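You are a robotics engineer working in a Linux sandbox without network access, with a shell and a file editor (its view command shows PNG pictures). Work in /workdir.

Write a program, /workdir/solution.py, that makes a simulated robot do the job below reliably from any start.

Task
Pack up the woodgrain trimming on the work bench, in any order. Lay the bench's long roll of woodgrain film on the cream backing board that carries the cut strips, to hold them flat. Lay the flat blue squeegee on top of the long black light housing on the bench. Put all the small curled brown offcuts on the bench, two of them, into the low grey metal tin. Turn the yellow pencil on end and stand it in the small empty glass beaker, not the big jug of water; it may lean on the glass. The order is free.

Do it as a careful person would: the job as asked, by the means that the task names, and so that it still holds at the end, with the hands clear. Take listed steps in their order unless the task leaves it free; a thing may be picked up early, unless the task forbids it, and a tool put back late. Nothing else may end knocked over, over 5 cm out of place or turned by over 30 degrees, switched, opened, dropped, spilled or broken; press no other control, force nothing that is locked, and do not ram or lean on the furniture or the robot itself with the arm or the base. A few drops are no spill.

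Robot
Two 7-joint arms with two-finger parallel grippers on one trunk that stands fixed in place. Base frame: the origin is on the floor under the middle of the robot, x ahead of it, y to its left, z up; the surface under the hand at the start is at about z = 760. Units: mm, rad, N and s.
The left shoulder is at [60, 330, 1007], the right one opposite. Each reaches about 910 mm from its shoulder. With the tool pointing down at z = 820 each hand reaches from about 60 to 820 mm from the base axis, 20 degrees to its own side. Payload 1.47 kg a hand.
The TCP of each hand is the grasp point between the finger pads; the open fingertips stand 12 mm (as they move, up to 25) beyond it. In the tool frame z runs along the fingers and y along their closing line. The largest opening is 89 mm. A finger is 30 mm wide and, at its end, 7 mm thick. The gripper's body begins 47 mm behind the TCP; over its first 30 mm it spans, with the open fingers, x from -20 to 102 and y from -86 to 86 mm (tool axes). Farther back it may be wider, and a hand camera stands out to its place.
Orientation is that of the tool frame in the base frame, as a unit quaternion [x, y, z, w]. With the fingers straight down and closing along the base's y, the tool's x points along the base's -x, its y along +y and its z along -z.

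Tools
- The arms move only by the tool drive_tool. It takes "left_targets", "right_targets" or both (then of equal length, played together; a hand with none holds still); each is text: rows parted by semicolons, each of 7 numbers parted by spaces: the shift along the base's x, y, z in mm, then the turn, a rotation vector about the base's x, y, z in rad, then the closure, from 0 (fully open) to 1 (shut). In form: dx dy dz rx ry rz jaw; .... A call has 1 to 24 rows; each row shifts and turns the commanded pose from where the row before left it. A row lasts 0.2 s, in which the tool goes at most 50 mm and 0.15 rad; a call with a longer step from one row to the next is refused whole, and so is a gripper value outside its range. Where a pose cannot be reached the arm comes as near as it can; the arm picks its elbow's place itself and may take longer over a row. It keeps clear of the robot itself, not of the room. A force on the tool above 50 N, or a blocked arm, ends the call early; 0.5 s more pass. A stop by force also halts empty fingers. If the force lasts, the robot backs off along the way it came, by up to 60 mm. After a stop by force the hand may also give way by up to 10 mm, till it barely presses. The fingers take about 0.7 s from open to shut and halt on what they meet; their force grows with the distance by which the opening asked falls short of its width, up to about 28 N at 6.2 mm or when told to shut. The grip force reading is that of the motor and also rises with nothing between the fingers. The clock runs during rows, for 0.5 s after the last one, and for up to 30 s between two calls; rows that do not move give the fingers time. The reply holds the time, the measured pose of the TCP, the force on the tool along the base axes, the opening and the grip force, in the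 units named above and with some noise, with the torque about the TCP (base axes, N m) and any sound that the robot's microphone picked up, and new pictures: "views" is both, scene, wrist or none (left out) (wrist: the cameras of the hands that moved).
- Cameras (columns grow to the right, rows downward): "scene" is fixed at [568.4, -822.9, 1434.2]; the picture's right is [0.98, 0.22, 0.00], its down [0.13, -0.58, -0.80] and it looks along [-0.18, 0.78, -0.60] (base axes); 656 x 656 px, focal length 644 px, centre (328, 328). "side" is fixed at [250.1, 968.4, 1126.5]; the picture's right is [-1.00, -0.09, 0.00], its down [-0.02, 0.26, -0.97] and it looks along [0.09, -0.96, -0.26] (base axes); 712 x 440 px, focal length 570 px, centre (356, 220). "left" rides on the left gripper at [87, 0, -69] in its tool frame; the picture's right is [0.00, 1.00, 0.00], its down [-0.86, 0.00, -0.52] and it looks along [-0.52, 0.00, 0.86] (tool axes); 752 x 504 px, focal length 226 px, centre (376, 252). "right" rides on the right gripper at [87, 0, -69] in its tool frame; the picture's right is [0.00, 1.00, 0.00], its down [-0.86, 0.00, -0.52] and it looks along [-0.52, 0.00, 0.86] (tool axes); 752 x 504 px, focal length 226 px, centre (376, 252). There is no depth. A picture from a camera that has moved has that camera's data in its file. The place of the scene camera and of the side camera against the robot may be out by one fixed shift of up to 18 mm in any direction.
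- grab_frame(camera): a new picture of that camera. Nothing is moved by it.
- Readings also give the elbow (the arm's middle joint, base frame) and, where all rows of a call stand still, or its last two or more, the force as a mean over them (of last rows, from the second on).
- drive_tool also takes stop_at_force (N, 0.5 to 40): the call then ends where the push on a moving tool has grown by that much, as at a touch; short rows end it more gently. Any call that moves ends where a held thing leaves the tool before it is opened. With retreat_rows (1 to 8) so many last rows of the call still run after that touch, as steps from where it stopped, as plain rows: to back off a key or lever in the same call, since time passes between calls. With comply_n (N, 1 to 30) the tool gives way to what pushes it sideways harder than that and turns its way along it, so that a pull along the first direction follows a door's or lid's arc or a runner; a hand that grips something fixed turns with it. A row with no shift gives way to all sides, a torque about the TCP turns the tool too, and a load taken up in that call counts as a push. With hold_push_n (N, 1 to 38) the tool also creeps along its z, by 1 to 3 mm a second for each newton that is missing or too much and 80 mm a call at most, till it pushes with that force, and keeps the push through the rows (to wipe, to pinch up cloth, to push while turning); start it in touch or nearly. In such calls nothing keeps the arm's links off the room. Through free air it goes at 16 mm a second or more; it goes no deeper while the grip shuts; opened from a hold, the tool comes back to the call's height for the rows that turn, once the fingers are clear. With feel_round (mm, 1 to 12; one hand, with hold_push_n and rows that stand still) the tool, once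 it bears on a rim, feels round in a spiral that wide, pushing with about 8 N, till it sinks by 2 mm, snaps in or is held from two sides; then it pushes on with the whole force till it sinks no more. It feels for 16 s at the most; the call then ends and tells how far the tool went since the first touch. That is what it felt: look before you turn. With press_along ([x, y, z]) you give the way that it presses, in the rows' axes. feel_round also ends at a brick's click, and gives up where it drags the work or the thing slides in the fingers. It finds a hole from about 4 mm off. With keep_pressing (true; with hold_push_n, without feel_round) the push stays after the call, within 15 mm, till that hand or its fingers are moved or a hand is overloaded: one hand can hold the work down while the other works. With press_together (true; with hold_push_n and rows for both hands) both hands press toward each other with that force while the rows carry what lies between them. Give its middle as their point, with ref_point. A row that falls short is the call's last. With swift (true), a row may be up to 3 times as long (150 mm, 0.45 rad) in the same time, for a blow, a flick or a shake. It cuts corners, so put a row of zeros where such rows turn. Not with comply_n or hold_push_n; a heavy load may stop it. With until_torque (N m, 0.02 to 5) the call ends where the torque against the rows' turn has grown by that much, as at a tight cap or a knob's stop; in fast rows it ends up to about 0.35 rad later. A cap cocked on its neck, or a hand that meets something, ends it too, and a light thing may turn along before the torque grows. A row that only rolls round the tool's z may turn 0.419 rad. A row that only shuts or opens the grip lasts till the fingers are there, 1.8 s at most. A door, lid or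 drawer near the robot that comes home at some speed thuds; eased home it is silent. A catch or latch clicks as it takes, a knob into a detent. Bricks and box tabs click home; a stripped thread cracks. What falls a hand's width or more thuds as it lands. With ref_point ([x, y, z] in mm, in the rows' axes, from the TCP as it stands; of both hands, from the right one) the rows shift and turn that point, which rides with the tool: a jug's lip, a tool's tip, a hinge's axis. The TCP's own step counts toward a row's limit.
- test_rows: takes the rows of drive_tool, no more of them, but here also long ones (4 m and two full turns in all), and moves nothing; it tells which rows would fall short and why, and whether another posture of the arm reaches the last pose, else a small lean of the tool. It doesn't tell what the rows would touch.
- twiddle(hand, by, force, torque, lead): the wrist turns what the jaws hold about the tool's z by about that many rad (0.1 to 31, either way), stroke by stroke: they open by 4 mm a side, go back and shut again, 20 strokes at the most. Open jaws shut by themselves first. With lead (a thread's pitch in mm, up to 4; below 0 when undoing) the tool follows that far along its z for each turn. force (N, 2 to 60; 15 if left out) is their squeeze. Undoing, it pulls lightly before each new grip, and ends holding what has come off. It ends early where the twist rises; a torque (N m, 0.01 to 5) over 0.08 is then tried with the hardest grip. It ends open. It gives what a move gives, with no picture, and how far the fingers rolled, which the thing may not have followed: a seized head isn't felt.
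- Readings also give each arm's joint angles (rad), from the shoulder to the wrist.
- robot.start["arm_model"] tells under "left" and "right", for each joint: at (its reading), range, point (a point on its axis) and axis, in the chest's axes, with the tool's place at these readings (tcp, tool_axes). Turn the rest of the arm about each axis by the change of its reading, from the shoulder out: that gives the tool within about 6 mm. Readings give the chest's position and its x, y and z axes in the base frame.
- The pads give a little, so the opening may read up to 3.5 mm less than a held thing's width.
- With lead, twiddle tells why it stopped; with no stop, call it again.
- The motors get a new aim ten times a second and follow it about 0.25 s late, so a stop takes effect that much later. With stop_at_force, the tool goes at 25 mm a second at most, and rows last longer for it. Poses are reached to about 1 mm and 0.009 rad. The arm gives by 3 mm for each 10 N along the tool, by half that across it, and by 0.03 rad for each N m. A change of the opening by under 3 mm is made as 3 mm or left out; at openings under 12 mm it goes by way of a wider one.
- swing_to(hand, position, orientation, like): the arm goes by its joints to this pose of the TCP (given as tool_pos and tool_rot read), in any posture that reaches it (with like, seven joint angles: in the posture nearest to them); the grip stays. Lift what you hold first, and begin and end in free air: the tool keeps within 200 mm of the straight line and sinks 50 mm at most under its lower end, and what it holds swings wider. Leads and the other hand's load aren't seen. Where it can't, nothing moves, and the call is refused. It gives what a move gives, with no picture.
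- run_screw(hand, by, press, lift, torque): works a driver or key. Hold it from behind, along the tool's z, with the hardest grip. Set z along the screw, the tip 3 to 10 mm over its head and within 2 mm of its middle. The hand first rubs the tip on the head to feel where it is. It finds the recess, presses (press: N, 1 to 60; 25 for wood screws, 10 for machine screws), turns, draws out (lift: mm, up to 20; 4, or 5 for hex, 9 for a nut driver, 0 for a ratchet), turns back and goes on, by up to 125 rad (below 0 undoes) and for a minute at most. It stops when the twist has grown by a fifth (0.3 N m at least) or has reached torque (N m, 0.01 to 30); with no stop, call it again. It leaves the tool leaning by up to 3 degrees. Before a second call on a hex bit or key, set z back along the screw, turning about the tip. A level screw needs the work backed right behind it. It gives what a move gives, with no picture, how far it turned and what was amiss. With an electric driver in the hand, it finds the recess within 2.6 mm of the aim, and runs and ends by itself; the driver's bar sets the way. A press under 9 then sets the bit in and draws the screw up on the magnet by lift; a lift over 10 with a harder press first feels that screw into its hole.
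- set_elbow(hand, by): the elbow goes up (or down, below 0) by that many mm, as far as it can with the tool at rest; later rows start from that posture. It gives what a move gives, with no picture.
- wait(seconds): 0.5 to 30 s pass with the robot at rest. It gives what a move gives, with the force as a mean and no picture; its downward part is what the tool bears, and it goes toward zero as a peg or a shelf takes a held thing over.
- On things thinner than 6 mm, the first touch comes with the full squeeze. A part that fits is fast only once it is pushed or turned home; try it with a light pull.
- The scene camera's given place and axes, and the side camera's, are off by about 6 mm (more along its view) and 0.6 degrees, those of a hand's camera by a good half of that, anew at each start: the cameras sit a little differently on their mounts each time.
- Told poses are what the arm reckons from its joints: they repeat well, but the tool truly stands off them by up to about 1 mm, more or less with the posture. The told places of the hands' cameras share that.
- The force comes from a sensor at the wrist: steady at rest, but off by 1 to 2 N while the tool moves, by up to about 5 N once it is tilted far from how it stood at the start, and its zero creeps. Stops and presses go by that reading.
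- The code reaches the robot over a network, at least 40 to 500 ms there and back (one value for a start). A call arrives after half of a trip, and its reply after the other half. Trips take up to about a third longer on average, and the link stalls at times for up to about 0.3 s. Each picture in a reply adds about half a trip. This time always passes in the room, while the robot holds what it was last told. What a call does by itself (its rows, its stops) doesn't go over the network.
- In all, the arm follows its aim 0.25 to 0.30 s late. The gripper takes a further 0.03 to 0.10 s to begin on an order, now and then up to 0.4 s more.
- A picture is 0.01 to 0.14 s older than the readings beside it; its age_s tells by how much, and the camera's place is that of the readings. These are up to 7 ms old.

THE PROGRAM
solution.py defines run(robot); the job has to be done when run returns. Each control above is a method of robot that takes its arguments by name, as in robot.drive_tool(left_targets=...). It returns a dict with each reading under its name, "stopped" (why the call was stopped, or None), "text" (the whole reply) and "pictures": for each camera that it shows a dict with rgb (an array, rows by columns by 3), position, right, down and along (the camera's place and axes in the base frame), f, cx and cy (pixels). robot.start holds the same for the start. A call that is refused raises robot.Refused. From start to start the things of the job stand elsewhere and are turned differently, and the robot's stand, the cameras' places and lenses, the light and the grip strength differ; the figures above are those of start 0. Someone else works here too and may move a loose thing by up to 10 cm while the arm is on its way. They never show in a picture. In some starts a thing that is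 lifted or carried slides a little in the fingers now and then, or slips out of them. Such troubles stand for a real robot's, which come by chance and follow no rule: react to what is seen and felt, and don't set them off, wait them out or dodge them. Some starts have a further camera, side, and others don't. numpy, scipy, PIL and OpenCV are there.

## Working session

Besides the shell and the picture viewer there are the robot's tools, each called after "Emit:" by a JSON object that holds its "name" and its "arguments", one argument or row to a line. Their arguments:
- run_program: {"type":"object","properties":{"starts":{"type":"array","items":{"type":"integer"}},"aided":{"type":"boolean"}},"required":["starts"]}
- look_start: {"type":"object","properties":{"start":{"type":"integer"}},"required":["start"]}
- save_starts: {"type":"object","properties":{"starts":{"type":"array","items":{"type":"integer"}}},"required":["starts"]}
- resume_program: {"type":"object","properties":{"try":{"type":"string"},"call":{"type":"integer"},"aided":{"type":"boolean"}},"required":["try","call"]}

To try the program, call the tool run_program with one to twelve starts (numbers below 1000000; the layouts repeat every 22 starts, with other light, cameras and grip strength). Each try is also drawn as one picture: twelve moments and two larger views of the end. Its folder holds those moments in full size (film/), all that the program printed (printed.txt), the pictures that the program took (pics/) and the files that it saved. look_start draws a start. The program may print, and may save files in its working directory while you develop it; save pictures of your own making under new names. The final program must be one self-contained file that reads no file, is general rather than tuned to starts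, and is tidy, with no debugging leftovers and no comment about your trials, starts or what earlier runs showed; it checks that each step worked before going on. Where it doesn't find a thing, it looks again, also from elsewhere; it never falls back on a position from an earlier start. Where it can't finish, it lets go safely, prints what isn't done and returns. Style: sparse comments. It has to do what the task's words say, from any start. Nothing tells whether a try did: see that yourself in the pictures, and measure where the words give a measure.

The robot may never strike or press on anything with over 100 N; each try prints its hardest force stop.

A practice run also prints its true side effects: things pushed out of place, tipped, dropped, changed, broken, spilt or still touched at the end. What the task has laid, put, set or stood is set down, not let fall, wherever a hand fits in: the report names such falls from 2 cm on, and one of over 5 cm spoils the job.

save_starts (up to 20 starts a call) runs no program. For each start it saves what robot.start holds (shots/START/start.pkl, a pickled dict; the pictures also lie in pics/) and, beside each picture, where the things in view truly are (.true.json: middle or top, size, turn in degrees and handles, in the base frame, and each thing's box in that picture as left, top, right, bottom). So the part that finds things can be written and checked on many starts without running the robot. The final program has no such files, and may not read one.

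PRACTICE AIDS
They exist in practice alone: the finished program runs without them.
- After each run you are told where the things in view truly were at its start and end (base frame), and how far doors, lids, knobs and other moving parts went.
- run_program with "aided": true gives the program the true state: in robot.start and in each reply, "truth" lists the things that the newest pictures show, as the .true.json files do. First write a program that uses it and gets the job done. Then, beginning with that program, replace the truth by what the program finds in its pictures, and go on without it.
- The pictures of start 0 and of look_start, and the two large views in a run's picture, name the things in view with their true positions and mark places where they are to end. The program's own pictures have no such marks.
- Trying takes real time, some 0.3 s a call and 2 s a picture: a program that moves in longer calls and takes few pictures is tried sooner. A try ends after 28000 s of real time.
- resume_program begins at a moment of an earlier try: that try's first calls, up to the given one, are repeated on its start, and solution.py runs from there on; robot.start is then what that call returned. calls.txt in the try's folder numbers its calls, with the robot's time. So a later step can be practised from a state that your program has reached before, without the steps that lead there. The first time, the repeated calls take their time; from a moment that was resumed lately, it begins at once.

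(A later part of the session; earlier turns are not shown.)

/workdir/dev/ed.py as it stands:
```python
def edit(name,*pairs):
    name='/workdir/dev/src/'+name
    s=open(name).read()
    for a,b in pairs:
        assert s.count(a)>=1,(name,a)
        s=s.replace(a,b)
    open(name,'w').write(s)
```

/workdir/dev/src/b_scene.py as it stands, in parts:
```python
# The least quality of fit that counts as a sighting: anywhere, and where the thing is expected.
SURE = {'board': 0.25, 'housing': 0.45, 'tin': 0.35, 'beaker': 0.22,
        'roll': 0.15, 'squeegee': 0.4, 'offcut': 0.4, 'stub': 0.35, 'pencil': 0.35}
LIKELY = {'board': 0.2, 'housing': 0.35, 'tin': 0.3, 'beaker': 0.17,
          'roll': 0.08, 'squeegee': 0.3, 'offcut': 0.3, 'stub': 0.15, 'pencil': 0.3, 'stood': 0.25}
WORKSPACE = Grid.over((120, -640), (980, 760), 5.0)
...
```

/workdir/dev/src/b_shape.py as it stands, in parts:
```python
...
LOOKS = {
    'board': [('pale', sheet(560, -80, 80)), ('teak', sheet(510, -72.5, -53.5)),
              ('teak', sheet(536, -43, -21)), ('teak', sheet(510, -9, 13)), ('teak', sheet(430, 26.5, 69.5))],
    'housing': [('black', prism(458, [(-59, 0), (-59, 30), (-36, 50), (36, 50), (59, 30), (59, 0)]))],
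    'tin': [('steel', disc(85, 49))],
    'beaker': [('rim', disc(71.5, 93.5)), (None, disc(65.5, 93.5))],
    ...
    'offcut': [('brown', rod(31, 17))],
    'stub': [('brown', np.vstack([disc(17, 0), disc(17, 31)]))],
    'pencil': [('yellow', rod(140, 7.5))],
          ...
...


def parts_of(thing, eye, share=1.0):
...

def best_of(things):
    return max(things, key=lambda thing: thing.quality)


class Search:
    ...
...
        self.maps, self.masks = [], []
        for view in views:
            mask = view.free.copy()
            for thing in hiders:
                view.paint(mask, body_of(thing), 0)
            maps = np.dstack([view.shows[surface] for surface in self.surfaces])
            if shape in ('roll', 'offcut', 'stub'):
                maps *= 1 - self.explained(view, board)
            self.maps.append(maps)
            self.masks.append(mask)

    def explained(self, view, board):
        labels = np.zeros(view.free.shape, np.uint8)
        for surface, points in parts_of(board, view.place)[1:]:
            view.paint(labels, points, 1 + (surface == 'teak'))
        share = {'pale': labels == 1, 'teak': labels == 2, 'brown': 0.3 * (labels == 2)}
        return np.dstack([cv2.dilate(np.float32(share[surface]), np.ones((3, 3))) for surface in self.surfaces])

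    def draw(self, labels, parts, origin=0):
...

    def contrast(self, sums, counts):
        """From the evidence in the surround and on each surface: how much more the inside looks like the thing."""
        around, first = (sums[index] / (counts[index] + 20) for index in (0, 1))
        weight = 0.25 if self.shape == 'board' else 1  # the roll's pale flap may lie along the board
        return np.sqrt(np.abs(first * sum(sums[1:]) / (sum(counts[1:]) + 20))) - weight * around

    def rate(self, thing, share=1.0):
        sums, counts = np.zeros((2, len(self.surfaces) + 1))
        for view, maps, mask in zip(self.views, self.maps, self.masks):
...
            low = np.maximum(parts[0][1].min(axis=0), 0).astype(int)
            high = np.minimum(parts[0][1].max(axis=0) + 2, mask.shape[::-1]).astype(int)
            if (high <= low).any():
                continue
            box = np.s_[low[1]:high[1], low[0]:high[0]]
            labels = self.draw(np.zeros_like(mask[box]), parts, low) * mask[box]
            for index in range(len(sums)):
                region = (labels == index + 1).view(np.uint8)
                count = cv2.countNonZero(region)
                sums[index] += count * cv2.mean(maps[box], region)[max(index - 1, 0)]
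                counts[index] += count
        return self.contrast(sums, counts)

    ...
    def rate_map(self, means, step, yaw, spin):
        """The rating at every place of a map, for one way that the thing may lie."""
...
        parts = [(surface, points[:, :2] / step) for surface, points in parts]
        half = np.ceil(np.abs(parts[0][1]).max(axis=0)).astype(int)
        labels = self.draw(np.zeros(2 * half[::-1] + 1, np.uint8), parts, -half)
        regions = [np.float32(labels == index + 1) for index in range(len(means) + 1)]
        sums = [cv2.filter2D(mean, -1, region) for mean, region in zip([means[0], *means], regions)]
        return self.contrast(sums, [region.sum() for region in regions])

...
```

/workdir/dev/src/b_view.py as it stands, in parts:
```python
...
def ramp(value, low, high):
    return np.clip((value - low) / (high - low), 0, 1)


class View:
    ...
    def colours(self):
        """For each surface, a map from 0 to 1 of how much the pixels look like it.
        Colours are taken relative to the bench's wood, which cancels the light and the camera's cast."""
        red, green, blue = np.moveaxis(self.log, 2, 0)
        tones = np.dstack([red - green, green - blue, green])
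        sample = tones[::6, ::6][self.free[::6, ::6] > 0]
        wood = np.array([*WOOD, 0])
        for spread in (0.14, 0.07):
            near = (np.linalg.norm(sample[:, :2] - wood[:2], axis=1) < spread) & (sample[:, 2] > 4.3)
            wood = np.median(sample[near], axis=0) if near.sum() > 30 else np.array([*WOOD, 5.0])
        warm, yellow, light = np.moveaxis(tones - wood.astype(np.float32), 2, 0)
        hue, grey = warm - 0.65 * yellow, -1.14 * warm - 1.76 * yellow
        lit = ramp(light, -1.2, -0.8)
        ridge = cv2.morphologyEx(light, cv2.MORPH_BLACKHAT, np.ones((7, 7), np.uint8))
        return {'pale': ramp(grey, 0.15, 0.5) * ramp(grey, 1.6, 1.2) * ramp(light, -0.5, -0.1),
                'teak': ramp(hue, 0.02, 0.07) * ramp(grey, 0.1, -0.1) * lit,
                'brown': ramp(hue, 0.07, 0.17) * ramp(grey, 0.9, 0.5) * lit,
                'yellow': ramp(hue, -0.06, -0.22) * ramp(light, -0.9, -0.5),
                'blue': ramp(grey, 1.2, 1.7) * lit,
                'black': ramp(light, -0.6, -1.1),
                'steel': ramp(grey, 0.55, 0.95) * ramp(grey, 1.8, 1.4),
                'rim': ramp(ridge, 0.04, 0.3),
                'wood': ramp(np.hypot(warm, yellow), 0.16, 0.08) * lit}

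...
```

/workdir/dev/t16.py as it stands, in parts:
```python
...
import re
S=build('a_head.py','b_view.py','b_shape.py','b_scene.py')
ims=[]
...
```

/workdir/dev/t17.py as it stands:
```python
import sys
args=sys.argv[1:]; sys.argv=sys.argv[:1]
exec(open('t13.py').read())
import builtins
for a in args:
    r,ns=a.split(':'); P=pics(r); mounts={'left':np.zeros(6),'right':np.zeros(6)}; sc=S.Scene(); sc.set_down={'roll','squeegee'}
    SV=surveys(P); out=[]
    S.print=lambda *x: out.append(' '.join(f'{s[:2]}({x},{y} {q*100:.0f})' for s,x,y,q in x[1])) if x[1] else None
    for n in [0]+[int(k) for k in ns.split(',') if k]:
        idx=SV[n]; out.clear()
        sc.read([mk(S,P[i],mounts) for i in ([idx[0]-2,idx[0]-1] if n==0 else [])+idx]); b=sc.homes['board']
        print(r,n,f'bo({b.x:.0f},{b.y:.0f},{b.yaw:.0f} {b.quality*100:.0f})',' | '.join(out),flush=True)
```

View /workdir/dev/m0.jpg

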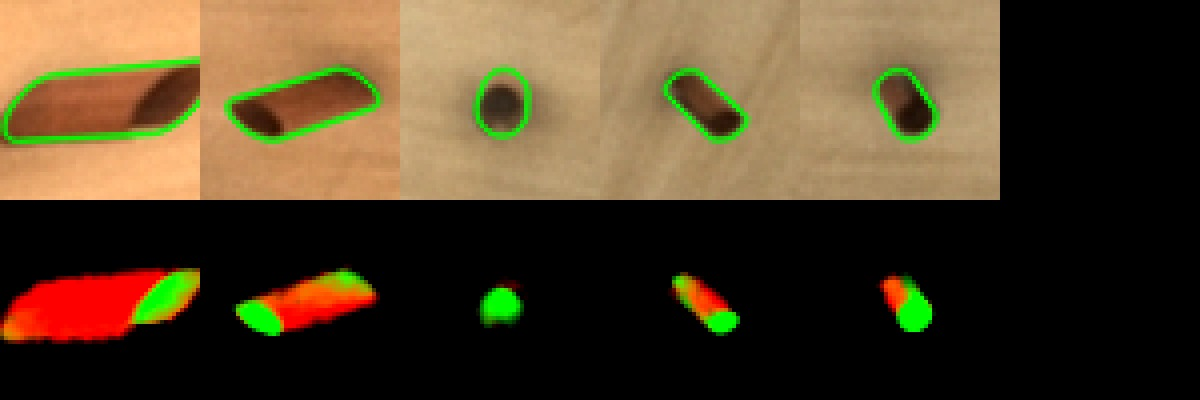

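```bash
cd /workdir/dev; cat > /tmp/e7.py <<'EOF'
import sys,re; sys.path.insert(0,'/workdir/dev')
from ed import edit
edit('b_view.py',("""        return {'pale':""","""        brown = ramp(hue, 0.07, 0.17) * ramp(grey, 0.9, 0.5) * lit
        black = ramp(light, -0.6, -1.1)
        return {'pale':"""),
("""                'brown': ramp(hue, 0.07, 0.17) * ramp(grey, 0.9, 0.5) * lit,
""","""                'brown': brown,
                'black': black,
                'shaded brown': np.minimum(brown + black, 1),
"""),
("                'black': ramp(light, -0.6, -1.1),\n",""))
edit('b_shape.py',("'stub': [('brown',","'stub': [('shaded brown',"),
("""        share = {'pale': labels == 1, 'teak': labels == 2, 'brown': 0.3 * (labels == 2)}
        return np.dstack([cv2.dilate(np.float32(share[surface]), np.ones((3, 3))) for surface in self.surfaces])
""","""        shares = [{'pale': labels == 1, 'teak': labels == 2}.get(surface, 0.3 * (labels == 2))
                  for surface in self.surfaces]
        return np.dstack([cv2.dilate(np.float32(share), np.ones((3, 3))) for share in shares])
"""))
EOF
python /tmp/e7.py; (python t17.py 15_46:1,2,3,4 15_45:-1 14_31:1 15_40:-1 15_43:2 15_47:-1 15_39:-1 > /tmp/a.txt 2>&1 & python t17.py 15_41:-1 15_42:-1 15_44:-1 15_48:-1 15_60:-1 15_81:-1 12_24:1,-1 > /tmp/b.txt 2>&1; wait); cat /tmp/a.txt /tmp/b.txt | sed -E 's/bo\([^)]*\) //'
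```

```text
15_46 0 of(371,382 77) st(373,375 46) | of(283,261 70) st(436,-83 47)
15_46 1 st(294,268 68) | st(879,0 56)
15_46 2 st(296,268 69)
15_46 3 st(295,268 68)
15_46 4 st(296,268 70)
15_45 0 of(339,117 76) st(434,108 47) | of(263,144 73) st(434,108 47)
15_45 -1 
14_31 0 of(364,441 78) st(370,435 40) | of(361,200 74) st(435,-71 50)
14_31 1 of(361,200 66) st(327,324 40) | of(330,327 53) st(327,324 40)
15_40 0 of(344,149 80) st(339,154 41) | of(355,256 78) st(432,210 53)
15_40 -1 
15_43 0 of(394,256 78) st(371,122 37) | of(366,119 78) st(371,122 37)
15_43 2 of(394,256 76) st(335,-200 50) | of(331,-200 58) st(335,-200 50)
15_47 0 of(315,70 80) st(321,70 40) | of(258,109 72)
15_47 -1 
15_39 0 of(286,350 78) st(287,342 52) | of(373,123 76) st(503,-105 45)
15_39 -1 st(244,-639 42) | st(244,-599 40)
15_41 0 of(332,-49 78) st(436,15 42) | of(274,79 74) st(436,118 43)
15_41 -1 
15_42 0 of(403,444 79) st(437,-74 46) | of(224,67 79) st(435,216 48)
15_42 -1 st(664,64 37)
15_44 0 of(247,-60 75) st(252,76 36) | of(249,73 74) st(252,76 36)
15_44 -1 
15_48 0 of(397,204 81) st(408,25 44) | of(407,22 76) st(408,25 44)
15_48 -1 st(244,-636 42) | st(244,-600 42)
15_60 0 of(261,453 76) st(263,447 58) | of(279,270 74) st(285,276 38)
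15_60 -1 
15_81 0 of(324,477 80) st(330,474 44) | of(408,-12 74) st(410,-6 42)
15_81 -1 
12_24 0 of(371,382 80) st(372,376 46) | of(284,262 74) st(437,110 50)
12_24 1 of(370,383 77) st(374,376 45) | of(284,262 72) st(481,388 60)
12_24 -1 
```

```bash
cd /workdir/dev; cat > /tmp/e8.py <<'EOF'
import sys,re; sys.path.insert(0,'/workdir/dev')
from ed import edit
edit('b_shape.py',("""        weight = 0.25 if self.shape == 'board' else 1  # the roll's pale flap may lie along the board
        return np.sqrt(np.abs(first * sum(sums[1:]) / (sum(counts[1:]) + 20))) - weight * around
""","""        inside = np.sqrt(np.abs(first * sum(sums[1:]) / (sum(counts[1:]) + 20)))
        return inside - SURROUND_WEIGHT.get(self.shape, 1) * around
"""),
("for shape, parts in LOOKS.items()}\n","for shape, parts in LOOKS.items()}\n# The roll's pale flap may lie along the board, and any strip of shadow is as dark as a stub.\nSURROUND_WEIGHT = {'board': 0.25, 'stub': 2.5}\n"))
edit('b_scene.py',("'stub': 0.35,","'stub': 0.2,"))
EOF
python /tmp/e8.py; (python t17.py 15_46:1,2,3,4 15_45:-1 14_31:1 15_40:-1 15_43:2 15_47:-1 15_39:-1 > /tmp/a.txt 2>&1 & python t17.py 15_41:-1 15_42:-1 15_44:-1 15_48:-1 15_60:-1 15_81:-1 12_24:1,-1 > /tmp/b.txt 2>&1; wait); cat /tmp/a.txt /tmp/b.txt | sed -E 's/bo\([^)]*\) //' | grep st
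```

```text
15_46 1 st(294,268 68)
15_46 3 st(295,268 68)
15_46 4 st(296,269 70)
15_40 0 of(344,149 80) st(433,286 26) | of(355,256 78) st(433,286 26)
15_44 0 of(247,-60 75) st(404,-59 37) | of(249,73 74) st(404,-59 37)
12_24 0 of(371,382 80) st(436,290 21) | of(284,262 74) st(436,290 21)
```

```bash
cd /workdir/dev; cat > /tmp/e9.py <<'EOF'
import sys,re; sys.path.insert(0,'/workdir/dev')
from ed import edit
edit('b_shape.py',("""    def contrast(self, sums, counts):
        \"\"\"From the evidence in the surround and on each surface: how much more the inside looks like the thing.\"\"\"
        around, first = (sums[index] / (counts[index] + 20) for index in (0, 1))
        inside = np.sqrt(np.abs(first * sum(sums[1:]) / (sum(counts[1:]) + 20)))
        return inside - SURROUND_WEIGHT.get(self.shape, 1) * around

""",""),
("def best_of(things):","""def contrast(sums, counts, weight):
    \"\"\"From the evidence in the surround and on each surface: how much more the inside looks like the thing.\"\"\"
    around, first = (sums[index] / (counts[index] + 20) for index in (0, 1))
    return np.sqrt(np.abs(first * sum(sums[1:]) / (sum(counts[1:]) + 20))) - weight * around


def best_of(things):"""),
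("self.contrast(sums, counts)","contrast(sums, counts, self.weight)"),
("self.contrast(sums, [region.sum() for region in regions])","contrast(sums, [region.sum() for region in regions], min(self.weight, 1))"),
("        self.maps, self.masks = [], []\n","        self.weight = SURROUND_WEIGHT.get(shape, 1)\n        self.maps, self.masks = [], []\n"))
edit('b_scene.py',("'stub': 0.2,","'stub': 0.45,"),("'stub': 0.15,","'stub': 0.25,"),("{'board': 0.25, 'housing': 0.45","{'board': 0.45, 'housing': 0.45"),("{'board': 0.2, 'housing': 0.35","{'board': 0.35, 'housing': 0.35"))
EOF
python /tmp/e9.py; sh mk.sh hooks.py; (python t17.py 15_46:1,2,3,4 15_45:-1 14_31:1 15_40:-1 15_43:2 15_47:-1 15_39:-1 > /tmp/a.txt 2>&1 & python t17.py 15_41:-1 15_42:-1 15_44:-1 15_48:-1 15_60:-1 15_81:-1 12_24:1,-1 > /tmp/b.txt 2>&1; wait); cat /tmp/a.txt /tmp/b.txt | sed -E 's/bo\([^)]*\) //' | grep st; grep -nE "^ *(56|57|12[0-2])[ :.]" ../runs/015_start45/calls.txt | head -2 | cut -c1-120; sed -n '/^11[7-9] \|^12[0-2] /p' ../runs/015_start46/trace.txt | cut -c1-80; head -3 ../runs/015_start46/calls.txt | cut -c1-150; grep -nE "^ *(119|120|121)[ :.]" ../runs/015_start46/calls.txt | cut -c1-120
```

```text
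1320 /workdir/solution.py
15_46 1 st(294,268 68)
15_46 2 st(295,269 69)
15_46 3 st(295,268 68)
15_46 4 st(296,269 70)
56:56 115.4 s drive_tool
57:57 118.1 s swing_to
117 193.4 drive_tool right [281.3, 261.5, 856.3] h33 t-0 o24.4 F[-0.6, 0.1, -0.2
118 194.4 drive_tool right [281.1, 260.8, 900.4] h33 t-0 o24.4 F[-0.5, 0.1, -0.6
119 195.8 drive_tool right [273.1, 239.3, 1019.0] h33 t-0 o24.4 F[-0.1, 0.2, -0.
120 197.2 drive_tool right [273.1, 239.7, 1019.9] h33 t-0 o88.8 F[-0.4, 0.2, -0.
121 200.6 swing_to right [329.9, -150.7, 1039.8] h170 t0 o88.8 F[-0.6, 0.4, -0.5
122 200.6 grab_frame right pic28
1 0.1 s grab_frame
2 0.4 s grab_frame
3 5.1 s swing_to
119:119 195.8 s drive_tool
120:120 197.2 s drive_tool
121:121 200.6 s swing_to
```

```bash
cd /workdir; wc -l solution.py dev/src/*.py; cat dev/mk.sh; cat dev/src/a_head.py dev/src/b_view.py
```

```text
  1320 solution.py
   147 dev/src/a_head.py
    31 dev/src/aided.py
   138 dev/src/b_scene.py
   194 dev/src/b_shape.py
   150 dev/src/b_view.py
   178 dev/src/c_arm.py
   109 dev/src/d_plan.py
   316 dev/src/e_job.py
    29 dev/src/exp1.py
    88 dev/src/hooks.py
  2700 total
cd /workdir/dev/src && cat a_head.py b_view.py b_shape.py b_scene.py c_arm.py d_plan.py e_job.py "$@" > /workdir/solution.py && python -c "import ast;ast.parse(open('/workdir/solution.py').read())" && wc -l /workdir/solution.py
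"""Pack up the woodgrain trimming: roll, squeegee, two offcuts and the pencil.

Things are found with the hand cameras by fitting their known shapes to colour evidence.
A tool pose is (x, y, z, heading, tilt) in mm and degrees: the heading is where the hand's
camera side points, and a positive tilt leans the fingers that way.
"""
import itertools
from collections import Counter
from dataclasses import dataclass, replace

import cv2
import numpy as np
from scipy.optimize import least_squares
from scipy.spatial.transform import Rotation

BENCH = 760.0
TRAVEL_Z = 1020.0
FULL_GAP = 88.8
PAD_HALF = 14.7

# Length, width and height of each shape; a stub is an offcut on its end, and stood is the pencil in the beaker.
SIZE = {
    'board': (560, 160, 4.5),
    'housing': (460, 120, 50),
    'tin': (84, 84, 50),
    'beaker': (71, 71, 95),
    'roll': (450, 42, 42),
    'squeegee': (100, 70, 16),
    'offcut': (32, 17, 17),
    'stub': (17, 17, 32),
    'pencil': (172, 7.5, 7.5),
    'stood': (130, 130, 160),
}
# The room to leave them: the roll has a loose flap, and the beaker has a spout and tips easily.
BULK = {**SIZE, 'roll': (450, 62, 69), 'beaker': (83, 83, 100)}
KIND = {'stub': 'offcut', 'stood': 'pencil'}
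ROUND = ('tin', 'beaker', 'stub', 'stood')
HOME = {'squeegee': 'housing', 'roll': 'board', 'offcut': 'tin', 'pencil': 'beaker'}
COUNT = {'squeegee': 1, 'roll': 1, 'offcut': 2, 'pencil': 1}
LONG = ('housing', 'roll')


class Setback(Exception):
    """A step did not work out; it can be tried again after a new look."""


class Moved(Setback):
    """A thing was found again at another place, so the step needs a new plan."""


def wrap(angle, period=360.0):
    return (angle + period / 2) % period - period / 2


def direction(heading):
    return np.array([np.cos(np.radians(heading)), np.sin(np.radians(heading)), 0.0])


def bearing(vector):
    return np.degrees(np.arctan2(vector[1], vector[0]))


def tool_axes(pose):
    level, up = direction(pose[3]), np.array([0.0, 0.0, 1.0])
    cos, sin = np.cos(np.radians(pose[4])), np.sin(np.radians(pose[4]))
    x, z = cos * level + sin * up, sin * level - cos * up
    return np.column_stack([x, [level[1], -level[0], 0.0], z])


def pose_for(tool_point, target, heading, tilt):
    """The pose that brings a point of the tool frame to the target."""
    pose = np.array([0.0, 0.0, 0.0, heading, tilt])
    pose[:3] = target - tool_axes(pose) @ tool_point
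    return pose


def at_height(pose, z):
    return np.array([pose[0], pose[1], z, pose[3], pose[4]])


def raised(pose, by):
    return at_height(pose, pose[2] + by)


def between(start, end, step, turn):
    change = end - start
    count = max(np.linalg.norm(change[:3]) / step, np.hypot(change[3], change[4]) / turn, 1)
    return np.linspace(start, end, int(np.ceil(count)) + 1)[1:]


def tip_reach(gap):
    return np.interp(gap, [0, 13, 27, 44, 67, 78, 89], [24.6, 25.3, 25.4, 24.0, 19.7, 16.6, 12.6])


@dataclass(eq=False)
class Thing:
    shape: str
    x: float
    y: float
    yaw: float = 0.0
    z: float = BENCH
    spin: float = 0.0
    quality: float = 0.0

    @property
    def kind(self):
        return KIND.get(self.shape, self.shape)

    @property
    def foot(self):
        return np.array([self.x, self.y, self.z])

    @property
    def top(self):
        return self.z + BULK[self.shape][2]

    @property
    def axes(self):
        return np.column_stack([direction(self.yaw), direction(self.yaw + 90), [0, 0, 1]])

    def local(self, points):
        return (points - self.foot) @ self.axes

    def world(self, points):
        return np.asarray(points) @ self.axes.T + self.foot

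    def shifted(self, along, across):
        x, y, _ = self.world([along, across, 0])
        return replace(self, x=x, y=y)

    def outside(self, points):
        """Level distance of points from the outline, negative inside."""
        length, width, _ = BULK[self.shape]
        flat = np.abs(self.local(points)[..., :2])
        if self.shape in ROUND:
            return np.linalg.norm(flat, axis=-1) - length / 2
        over = flat - [length / 2, width / 2]
        return np.linalg.norm(np.maximum(over, 0), axis=-1) + np.minimum(over.max(axis=-1), 0)

    def distance(self, points):
        side, above = self.outside(points), points[..., 2] - self.top
        return (np.hypot(np.maximum(side, 0), np.maximum(above, 0))
                + np.minimum(np.maximum(side, above), 0))

    def shift_from(self, other):
        turn = 0 if self.shape in ROUND else np.radians(abs(wrap(self.yaw - other.yaw, 180)))
        return np.hypot(self.x - other.x, self.y - other.y) + turn * min(SIZE[self.shape][0] / 2, 60)


WOOD = (0.26, 0.40)  # about the bench's log ratios of red to green and of green to blue


def ramp(value, low, high):
    return np.clip((value - low) / (high - low), 0, 1)


class View:
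    """A picture of a hand camera. Its mount holds the camera's shift and turn from the told place."""

    def __init__(self, picture, mount, hand):
        self.picture, self.mount = picture, mount
        self.told_axes = np.column_stack([picture[key] for key in ('right', 'down', 'along')])
        self.centre = np.array([picture['cx'], picture['cy']]) - 0.5
        self.settle()
        rgb = cv2.GaussianBlur(picture['rgb'].astype(np.float32), (0, 0), 0.7)
        self.log = np.log(rgb + 8)
        self.free = np.ones(rgb.shape[:2], np.uint8)
        for part in hand:
            self.paint(self.free, part, 0)
        self.free = cv2.erode(self.free, np.ones((15, 15), np.uint8))
        self.shows = self.colours()

    def colours(self):
        """For each surface, a map from 0 to 1 of how much the pixels look like it.
        Colours are taken relative to the bench's wood, which cancels the light and the camera's cast."""
        red, green, blue = np.moveaxis(self.log, 2, 0)
        tones = np.dstack([red - green, green - blue, green])
        sample = tones[::6, ::6][self.free[::6, ::6] > 0]
        wood = np.array([*WOOD, 0])
        for spread in (0.14, 0.07):
            near = (np.linalg.norm(sample[:, :2] - wood[:2], axis=1) < spread) & (sample[:, 2] > 4.3)
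            wood = np.median(sample[near], axis=0) if near.sum() > 30 else np.array([*WOOD, 5.0])
        warm, yellow, light = np.moveaxis(tones - wood.astype(np.float32), 2, 0)
        hue, grey = warm - 0.65 * yellow, -1.14 * warm - 1.76 * yellow
        lit = ramp(light, -1.2, -0.8)
        ridge = cv2.morphologyEx(light, cv2.MORPH_BLACKHAT, np.ones((7, 7), np.uint8))
        brown = ramp(hue, 0.07, 0.17) * ramp(grey, 0.9, 0.5) * lit
        black = ramp(light, -0.6, -1.1)
        return {'pale': ramp(grey, 0.15, 0.5) * ramp(grey, 1.6, 1.2) * ramp(light, -0.5, -0.1),
                'teak': ramp(hue, 0.02, 0.07) * ramp(grey, 0.1, -0.1) * lit,
                'brown': brown,
                'black': black,
                'shaded brown': np.minimum(brown + black, 1),
                'yellow': ramp(hue, -0.06, -0.22) * ramp(light, -0.9, -0.5),
                'blue': ramp(grey, 1.2, 1.7) * lit,
                'steel': ramp(grey, 0.55, 0.95) * ramp(grey, 1.8, 1.4),
                'rim': ramp(ridge, 0.04, 0.3),
                'wood': ramp(np.hypot(warm, yellow), 0.16, 0.08) * lit}

    def settle(self):
        self.place = self.picture['position'] + self.told_axes @ self.mount[:3]
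        self.axes = self.told_axes @ cv2.Rodrigues(np.radians(self.mount[3:]))[0]

    def project(self, points):
        local = (points - self.place) @ self.axes
        return self.centre + self.picture['f'] * local[..., :2] / np.maximum(local[..., 2:], 5)

    def on_plane(self, pixels, z):
        rays = np.column_stack([(pixels - self.centre) / self.picture['f'], np.ones(len(pixels))]) @ self.axes.T
        return self.place + rays * ((z - self.place[2]) / rays[:, 2])[:, None]

    def paint(self, image, points, value):
        cv2.fillConvexPoly(image, outline(self.project(points)), value, shift=4)

    def from_above(self, image, grid, z):
        """The image as a map of the plane at height z."""
        plane = np.column_stack([[grid.step, 0, 0], [0, grid.step, 0], [*grid.corner, z] - self.place])
        lens = np.array([[self.picture['f'], 0, self.centre[0]], [0, self.picture['f'], self.centre[1]], [0, 0, 1]])
        warp = lens @ self.axes.T @ plane
        flat = cv2.warpPerspective(image, warp, grid.size, flags=cv2.INTER_LINEAR | cv2.WARP_INVERSE_MAP)
        columns, rows = np.arange(grid.size[0]), np.arange(grid.size[1])[:, None]
        return flat * (warp[2, 0] * columns + warp[2, 1] * rows + warp[2, 2] > 0)


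@dataclass
class Grid:
    corner: tuple
    size: tuple
    step: float

    @classmethod
    def over(cls, low, high, step):
        return cls(tuple(low[:2]), tuple(int((high[axis] - low[axis]) / step) + 1 for axis in (0, 1)), step)

    def at(self, cells, z):
        return np.concatenate([cells * self.step + self.corner, np.full((*cells.shape[:-1], 1), z)], axis=-1)

    def points(self, z):
        return self.at(np.dstack(np.meshgrid(*map(np.arange, self.size))), z)

    def blend(self, views, maps, masks, z):
        """The mean of the views' maps on the plane at height z; sharper views count more."""
        points, total, weights = self.points(z), 0, 0.01
        for view, layers, mask in zip(views, maps, masks):
            detail = view.picture['f'] * (view.place[2] - z) / np.square(points - view.place).sum(axis=2)
            weight = np.float32(view.from_above(mask, self, z) * np.minimum(detail, 1) ** 2)
            total = total + np.array([view.from_above(layer, self, z) for layer in cv2.split(layers)]) * weight
            weights = weights + weight
        return total / weights


def calibrate(views, board=None):
    """Correct the cameras' mounts so that marks on the bench agree between the views."""
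    grid = Grid.over((200, -550), (950, 650), 1.5)
    maps, matches = [], []
    for view in views:
        grey = view.from_above(view.log.mean(axis=2), grid, BENCH + 2)
        detail = cv2.GaussianBlur(grey, (0, 0), 1.2) - cv2.GaussianBlur(grey, (0, 0), 6)
        detail /= np.sqrt(cv2.GaussianBlur(detail ** 2, (0, 0), 8) + 0.02 ** 2)
        seen = cv2.erode(view.from_above(view.free, grid, BENCH + 2), np.ones((17, 17), np.uint8))
        maps.append((view, np.clip(128 + 40 * detail, 0, 255).astype(np.uint8), seen))
    for (one, first, seen), (other, second, also_seen) in itertools.combinations(maps, 2):
        marks = cv2.goodFeaturesToTrack(first, 120, 0.05, 12, mask=seen & also_seen, blockSize=9)
        if marks is None:
            continue
        found, good, error = cv2.calcOpticalFlowPyrLK(first, second, marks, None, winSize=(21, 21), maxLevel=2)
        marks, found = marks[:, 0], found[:, 0]
        keep = (good[:, 0] > 0) & (error[:, 0] < 13) & (np.linalg.norm(found - marks, axis=1) < 14)
        here, there = grid.at(marks[keep], BENCH + 2), grid.at(found[keep], BENCH + 2)
        height = np.where(board.outside(here) < 4, board.top, BENCH) if board else BENCH + 2
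        matches.append((one, one.project(here), other, other.project(there), height))
    mounts = list({id(view.mount): view.mount for view in views}.values())

    def misfit(values):
        for mount, value in zip(mounts, values.reshape(-1, 6)):
            mount[:] = value * [3, 3, 3, 0.35, 0.35, 0.35]
        for view in views:
            view.settle()
        gaps = [(one.on_plane(here, z) - other.on_plane(there, z))[:, :2].ravel()
                for one, here, other, there, z in matches]
        return np.concatenate([*gaps, values])

    values = np.zeros(6 * len(mounts))
    for scale in (4.0, 0.8):
        values = least_squares(misfit, values, loss='cauchy', f_scale=scale).x
    misfit(values)


def hand_parts(gap):
    """The two fingers and the gripper's body as point clouds in the tool frame."""
    tip, half = tip_reach(gap), gap / 2
    parts = [[(x, y, z) for x in (-20, 38) for y in (-62, 62) for z in (-47, -60)]]
    for side in (-1, 1):
        for section in ([(half, tip), (half + 7, tip), (half, tip - 55), (half + 15, tip - 45)],
                        [(half - 4, tip - 50), (half + 22, tip - 42), (30, -60), (half / 2 + 55, -55)]):
            parts.append([(x, side * y, z) for x in (-15, 15) for y, z in section])
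    return [np.array(part, float) for part in parts]
```

```bash
cd /workdir; cat dev/src/b_shape.py dev/src/b_scene.py
```

```text
def prism(length, section):
    return np.array([(x, y, z) for x in (-length / 2, length / 2) for y, z in section])


def circle(radius, count):
    return [radius * direction(angle)[:2] for angle in np.arange(count) * 360 / count]


def rod(length, diameter):
    return prism(length, [(y, z + diameter / 2) for y, z in circle(diameter / 2, 12)])


def disc(diameter, z):
    return np.array([(x, y, z) for x, y in circle(diameter / 2, 32)])


def sheet(length, left, right):
    return prism(length, [(left, 4), (right, 4)])


def grown(points, by):
    return np.vstack([points + [x, y, 0] for x, y in circle(by, 8)])


FLAP = np.array([(-1, 22), (12, 24), (31, 46)])

# How each thing looks: convex parts with their surface, drawn in this order.
# A part without a surface, like the margin around the whole, should look unlike the first part.
LOOKS = {
    'board': [('pale', sheet(560, -80, 80)), ('teak', sheet(510, -72.5, -53.5)),
              ('teak', sheet(536, -43, -21)), ('teak', sheet(510, -9, 13)), ('teak', sheet(430, 26.5, 69.5))],
    'housing': [('black', prism(458, [(-59, 0), (-59, 30), (-36, 50), (36, 50), (59, 30), (59, 0)]))],
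    'tin': [('steel', disc(85, 49))],
    'beaker': [('rim', disc(71.5, 93.5)), (None, disc(65.5, 93.5))],
    'roll': [('teak', rod(450, 42)), ('pale', prism(450, FLAP + [0, 21]))],
    'squeegee': [('blue', prism(98, [(-31.5, 0), (-31.5, 11), (31.5, 11), (31.5, 0)]))],
    'offcut': [('brown', rod(31, 17))],
    'stub': [('shaded brown', np.vstack([disc(17, 0), disc(17, 31)]))],
    'pencil': [('yellow', rod(140, 7.5))],
    'stood': [('yellow', grown(np.array([(-17, 0, 22), (48, 0, 138)]), 4))],
}
MARGIN = {'board': 8, 'housing': 10, 'tin': 8, 'beaker': 3.5, 'roll': 10, 'squeegee': 12,
          'offcut': 6, 'stub': 6, 'pencil': 6, 'stood': 6}
SURROUND = {shape: grown(parts[0][1], MARGIN[shape]) for shape, parts in LOOKS.items()}
# The roll's pale flap may lie along the board, and any strip of shadow is as dark as a stub.
SURROUND_WEIGHT = {'board': 0.25, 'stub': 2.5}


def parts_of(thing, eye, share=1.0):
    """The surround and the parts of a share of the thing's length, in drawing order for an eye there."""
    parts, surround = LOOKS[thing.shape], SURROUND[thing.shape]
    if thing.shape == 'roll':
        cos, sin = direction(thing.spin)[:2]
        section = FLAP @ [[cos, -sin], [sin, cos]]
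        chord, sight = section[-1] - section[0], thing.local(eye)[1:] - [0, 21]
        backing = chord[0] * sight[1] - chord[1] * sight[0] > 0
        flap = prism(450, section + [0, 21])
        parts = [parts[0], ('pale' if backing else 'teak', flap)][::1 if section[1] @ sight > 0 else -1]
        surround = np.vstack([surround, grown(flap, MARGIN['roll'])])
    return [(surface, thing.world(points * [share, 1, 1])) for surface, points in [(None, surround), *parts]]


def body_of(thing):
    if thing.shape == 'tin':
        return thing.world(np.vstack([disc(88, 0), disc(88, 50)]))
    return grown(np.vstack([points for _, points in parts_of(thing, thing.foot)[1:]]), 3)


def outline(pixels):
    return cv2.convexHull(np.round(16 * pixels).astype(np.int32))


def contrast(sums, counts, weight):
    """From the evidence in the surround and on each surface: how much more the inside looks like the thing."""
    around, first = (sums[index] / (counts[index] + 20) for index in (0, 1))
    return np.sqrt(np.abs(first * sum(sums[1:]) / (sum(counts[1:]) + 20))) - weight * around


def best_of(things):
    return max(things, key=lambda thing: thing.quality)


class Search:
    """Looks for one shape in some views, leaving out what other things hide or explain."""

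    def __init__(self, shape, views, hiders, board):
        self.shape, self.views = shape, views
        self.surfaces = list(dict.fromkeys(surface for surface, _ in LOOKS[shape] if surface))
        self.weight = SURROUND_WEIGHT.get(shape, 1)
        self.maps, self.masks = [], []
        for view in views:
            mask = view.free.copy()
            for thing in hiders:
                view.paint(mask, body_of(thing), 0)
            maps = np.dstack([view.shows[surface] for surface in self.surfaces])
            if shape in ('roll', 'offcut', 'stub'):
                maps *= 1 - self.explained(view, board)
            self.maps.append(maps)
            self.masks.append(mask)

    def explained(self, view, board):
        labels = np.zeros(view.free.shape, np.uint8)
        for surface, points in parts_of(board, view.place)[1:]:
            view.paint(labels, points, 1 + (surface == 'teak'))
        shares = [{'pale': labels == 1, 'teak': labels == 2}.get(surface, 0.3 * (labels == 2))
                  for surface in self.surfaces]
        return np.dstack([cv2.dilate(np.float32(share), np.ones((3, 3))) for share in shares])

    def draw(self, labels, parts, origin=0):
        for surface, pixels in parts:
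            label = 2 + self.surfaces.index(surface) if surface else 1
            cv2.fillConvexPoly(labels, outline(pixels - origin), label, shift=4)
        return labels

    def rate(self, thing, share=1.0):
        sums, counts = np.zeros((2, len(self.surfaces) + 1))
        for view, maps, mask in zip(self.views, self.maps, self.masks):
            parts = [(surface, view.project(points)) for surface, points in parts_of(thing, view.place, share)]
            low = np.maximum(parts[0][1].min(axis=0), 0).astype(int)
            high = np.minimum(parts[0][1].max(axis=0) + 2, mask.shape[::-1]).astype(int)
            if (high <= low).any():
                continue
            box = np.s_[low[1]:high[1], low[0]:high[0]]
            labels = self.draw(np.zeros_like(mask[box]), parts, low) * mask[box]
            for index in range(len(sums)):
                region = (labels == index + 1).view(np.uint8)
                count = cv2.countNonZero(region)
                sums[index] += count * cv2.mean(maps[box], region)[max(index - 1, 0)]
                counts[index] += count
        return contrast(sums, counts, self.weight)

    def nudged(self, thing, along, across, turn, spin):
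        trial = replace(thing.shifted(along, across), yaw=thing.yaw + turn, spin=thing.spin + spin)
        trial.quality = self.rate(trial)
        return trial

    def polish(self, thing):
        starts = [(0, 0)]
        if self.shape == 'roll':
            starts += itertools.product(range(-24, 25, 6), np.array([-90, -45, -15, 0, 15, 45, 90, 150]) - thing.spin)
        best = best_of(self.nudged(thing, 0, across, 0, spin) for across, spin in starts)
        moves = np.diag([1, 1, np.degrees(2 / SIZE[self.shape][0]), 5])
        moves = moves[int(self.shape in LONG):{'tin': 2, 'beaker': 2, 'stub': 2, 'roll': 4}.get(self.shape, 3)]
        for step in (4, 2, 1):
            for _ in range(8):
                start = best
                for move, sign in itertools.product(moves, (step, -step)):
                    trial = self.nudged(best, *(move * sign))
                    if trial.quality > best.quality + 0.001:
                        best = trial
                if best is start:
                    break
        return best

    def rate_map(self, means, step, yaw, spin):
        """The rating at every place of a map, for one way that the thing may lie."""
        parts = parts_of(Thing(self.shape, 0, 0, yaw, spin=spin), np.array([0, 0, 1e4]))
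        parts = [(surface, points[:, :2] / step) for surface, points in parts]
        half = np.ceil(np.abs(parts[0][1]).max(axis=0)).astype(int)
        labels = self.draw(np.zeros(2 * half[::-1] + 1, np.uint8), parts, -half)
        regions = [np.float32(labels == index + 1) for index in range(len(means) + 1)]
        sums = [cv2.filter2D(mean, -1, region) for mean, region in zip([means[0], *means], regions)]
        return contrast(sums, [region.sum() for region in regions], min(self.weight, 1))

    def slid(self, thing):
        """A long thing, slid along its axis to where the most of its length shows."""
        length = SIZE[self.shape][0]
        places = np.arange(-length, length + 1, 5)
        slices = [self.rate(thing.shifted(place, 0), 20 / length) for place in places]
        sums = np.convolve(np.clip(slices, 0, None), np.ones(length // 5 + 1), 'same')
        return self.nudged(thing, places[sums.argmax()], 0, 0, 0)

    def scan(self, z, low, high, count=3):
        """The best fits on a surface at height z whose middles lie between two corners."""
        length, width, _ = SIZE[self.shape]
        step = 4.0 if length > 400 else 1.5 if self.shape == 'beaker' else 2.0
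        border = int((length / 2 + 20) / step)
        grid = Grid.over(low[:2] - border * step, high[:2] + border * step, step)
        means = grid.blend(self.views, self.maps, self.masks, z + LOOKS[self.shape][0][1][:, 2].mean())
        period = 1 if self.shape in ROUND else 180 if len(self.surfaces) == 1 else 360
        turns = list(itertools.product(np.arange(0, period, np.clip(1400 / length, 3, 22.5)),
                                       (0, 75) if self.shape == 'roll' else (0,)))
        scores = np.array([self.rate_map(means, step, *turn)[border:-border, border:-border] for turn in turns])
        best, found = scores.max(axis=0), []
        for _ in range(count):
            _, _, _, (column, row) = cv2.minMaxLoc(best)
            yaw, spin = turns[scores[:, row, column].argmax()]
            x, y, _ = grid.at(np.array([column, row]) + border, z)
            found.append(Thing(self.shape, x, y, yaw, z, spin))
            ends = np.int32([column, row] + np.outer([-1, 1], direction(yaw)[:2]) * length / 4 / step)
            cv2.line(best, *map(tuple, ends.tolist()), -1, int(max(width / 2, 24) / step))
        return found


# The least quality of fit that counts as a sighting: anywhere, and where the thing is expected.
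SURE = {'board': 0.45, 'housing': 0.45, 'tin': 0.35, 'beaker': 0.22,
        'roll': 0.15, 'squeegee': 0.4, 'offcut': 0.4, 'stub': 0.45, 'pencil': 0.35}
LIKELY = {'board': 0.35, 'housing': 0.35, 'tin': 0.3, 'beaker': 0.17,
          'roll': 0.08, 'squeegee': 0.3, 'offcut': 0.3, 'stub': 0.25, 'pencil': 0.3, 'stood': 0.25}
WORKSPACE = Grid.over((120, -640), (980, 760), 5.0)


class Scene:
    """What is known of the bench: the homes, the things still loose and those put away."""

    def __init__(self):
        self.homes, self.loose, self.placed = {}, [], []
        self.set_down = set()
        self.in_tin = 0
        self.bench = self.bare = None

    def others(self, *left_out):
        things = [*self.homes.values(), *self.loose, *self.placed]
        return [thing for thing in things if all(thing is not other for other in left_out)]

    def search(self, shape, views, *left_out):
        hiders = [thing for thing in self.others(*left_out)
                  if thing.kind in ('tin', 'roll', 'squeegee', 'offcut')]
        return Search(shape, views, hiders, self.homes.get('board'))

    def support(self, thing):
        under = [home.top for home in (self.homes.get('board'), self.homes.get('housing'))
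                 if home and thing.kind in HOME and home.outside(thing.foot) < 0]
        return max(under, default=BENCH)

    def find(self, search, guess=None, reach=np.inf):
        """The best sighting on the bench, or None; one at the guessed place needs less proof."""
        shape, middle = search.shape, guess.foot[:2] if guess else np.zeros(2)
        found = search.scan(BENCH, *np.clip([middle - reach, middle + reach], *self.bench))
        if shape == 'squeegee':
            housing = self.homes['housing']
            found += search.scan(housing.top, housing.foot - 230, housing.foot + 230, 1)
        best = best_of(search.polish(replace(thing, z=self.support(thing))) for thing in found)
        if best.quality < SURE[shape]:
            best = None
        if guess:
            kept = search.polish(guess)
            if kept.quality > max(LIKELY[shape], 0.9 * best.quality if best else 0):
                best = kept
        if best is None or shape not in LONG:
            return best
        # One close view does not show a long thing's ends, and the strips hide those of a roll on them.
        if len(search.views) == 1 or guess and min(guess.z, best.z) > BENCH:
            return best.shifted(best.local(guess.foot)[0], 0)
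        return search.polish(search.slid(best))

    def at_home(self, thing):
        home = self.homes[HOME[thing.kind]]
        if thing.kind == 'roll':
            return home.outside(thing.world([(-215, 0, 0), (215, 0, 0)])).max() < -20
        return thing.kind == 'squeegee' and home.outside(thing.foot) < -32

    def file(self, thing):
        done = thing.kind in self.set_down and self.at_home(thing)
        (self.placed if done else self.loose).append(thing)

    def map_bench(self, views):
        wood = WORKSPACE.blend(views, [view.shows['wood'] for view in views], [view.free for view in views], BENCH)[0]
        room = cv2.distanceTransform(np.uint8(cv2.medianBlur(wood, 5) > 0.5), cv2.DIST_L2, 3) * WORKSPACE.step
        _, labels, stats, _ = cv2.connectedComponentsWithStats(np.uint8(room > 10))
        top = WORKSPACE.points(BENCH)[labels == 1 + stats[1:, cv2.CC_STAT_AREA].argmax(), :2]
        self.bench = top.min(axis=0), top.max(axis=0)
        self.bare = WORKSPACE.points(BENCH)[::6, ::6][room[::6, ::6] > 60]

    def read(self, views):
        known = {thing.shape: thing for thing in self.others() if thing.kind != 'offcut'}
        self.homes, self.loose, self.placed = {}, [], []
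        fresh = not any(view.mount.any() for view in views)
        if fresh:
            calibrate(views)
        self.map_bench(views)
        for kind in ('board', 'housing', 'tin', 'beaker'):
            home = self.find(self.search(kind, views), known.get(kind))
            if home is None:
                return
            if kind == 'board' and fresh:
                calibrate(views, home)
                home = self.search(kind, views).polish(home)
            self.homes[kind] = home
        for kind in ['squeegee', 'roll', 'pencil'] + ['offcut'] * (COUNT['offcut'] - self.in_tin):
            if kind == 'pencil' and (stood := self.find_stood(views)):
                self.placed.append(stood)
                continue
            shapes = ('offcut', 'stub') if kind == 'offcut' else (kind,)
            found = [self.find(self.search(shape, views), known.get(shape)) for shape in shapes]
            print('DBG shapes', [(t.shape, round(t.x), round(t.y), round(t.quality, 2)) for t in found if t and t.kind == 'offcut'])
            if any(found):
                self.file(best_of(filter(None, found)))

    def find_stood(self, views):
        beaker, search = self.homes['beaker'], self.search('stood', views)
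        leans = [Thing('stood', beaker.x, beaker.y, yaw) for yaw in range(0, 360, 6)]
        best = search.polish(max(leans, key=search.rate))
        return best if best.quality > LIKELY['stood'] else None

    def sight(self, thing, view):
        """The thing as one close view shows it, or None."""
        return self.find(self.search(thing.shape, [view], thing), thing, 130)

    def brown_in_tin(self, view):
        """How much brown a view from above shows in the tin, in outlines of an offcut."""
        tin, opening = self.sight(self.homes['tin'], view), np.zeros_like(view.free)
        if tin is None:
            return 0.0
        view.paint(opening, tin.world(disc(76, 50)), 1)
        warm = cv2.GaussianBlur(view.log[..., 0] - view.log[..., 1], (0, 0), 1.5)
        warm -= np.percentile(warm[opening > 0], 30)
        floor = Grid.over(tin.foot - 45, tin.foot + 45, 1.0)
        brown = view.from_above(ramp(warm, 0.08, 0.14) * opening * view.free, floor, BENCH + 14)
        print('DBG brown', round(brown.sum() / np.prod(SIZE['offcut'][:2]), 2))
        return brown.sum() / np.prod(SIZE['offcut'][:2])

    def has_room(self, point):
        """Whether a hand can come down on bare bench there."""
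        near = np.linalg.norm(self.bare[:, :2] - point[:2], axis=1).min(initial=np.inf) < 22
        return near and min(thing.outside(point) for thing in self.others()) > 60

    def spots(self):
        """A bare place on the bench in front of the robot, where one hand can leave a thing for the other."""
        free = sorted(filter(self.has_room, self.bare), key=lambda point: np.hypot(point[0] - 350, point[1]))
        return [Thing('spot', x, y) for x, y, _ in free[:1]]

    def undone(self):
        done = Counter(thing.kind for thing in self.placed)
        done['offcut'] = self.in_tin
        return list((Counter(COUNT) - done).elements())

    def missing(self):
        """What is neither put away nor seen lying about."""
        return list(Counter(self.undone()) - Counter(thing.kind for thing in self.loose))
```

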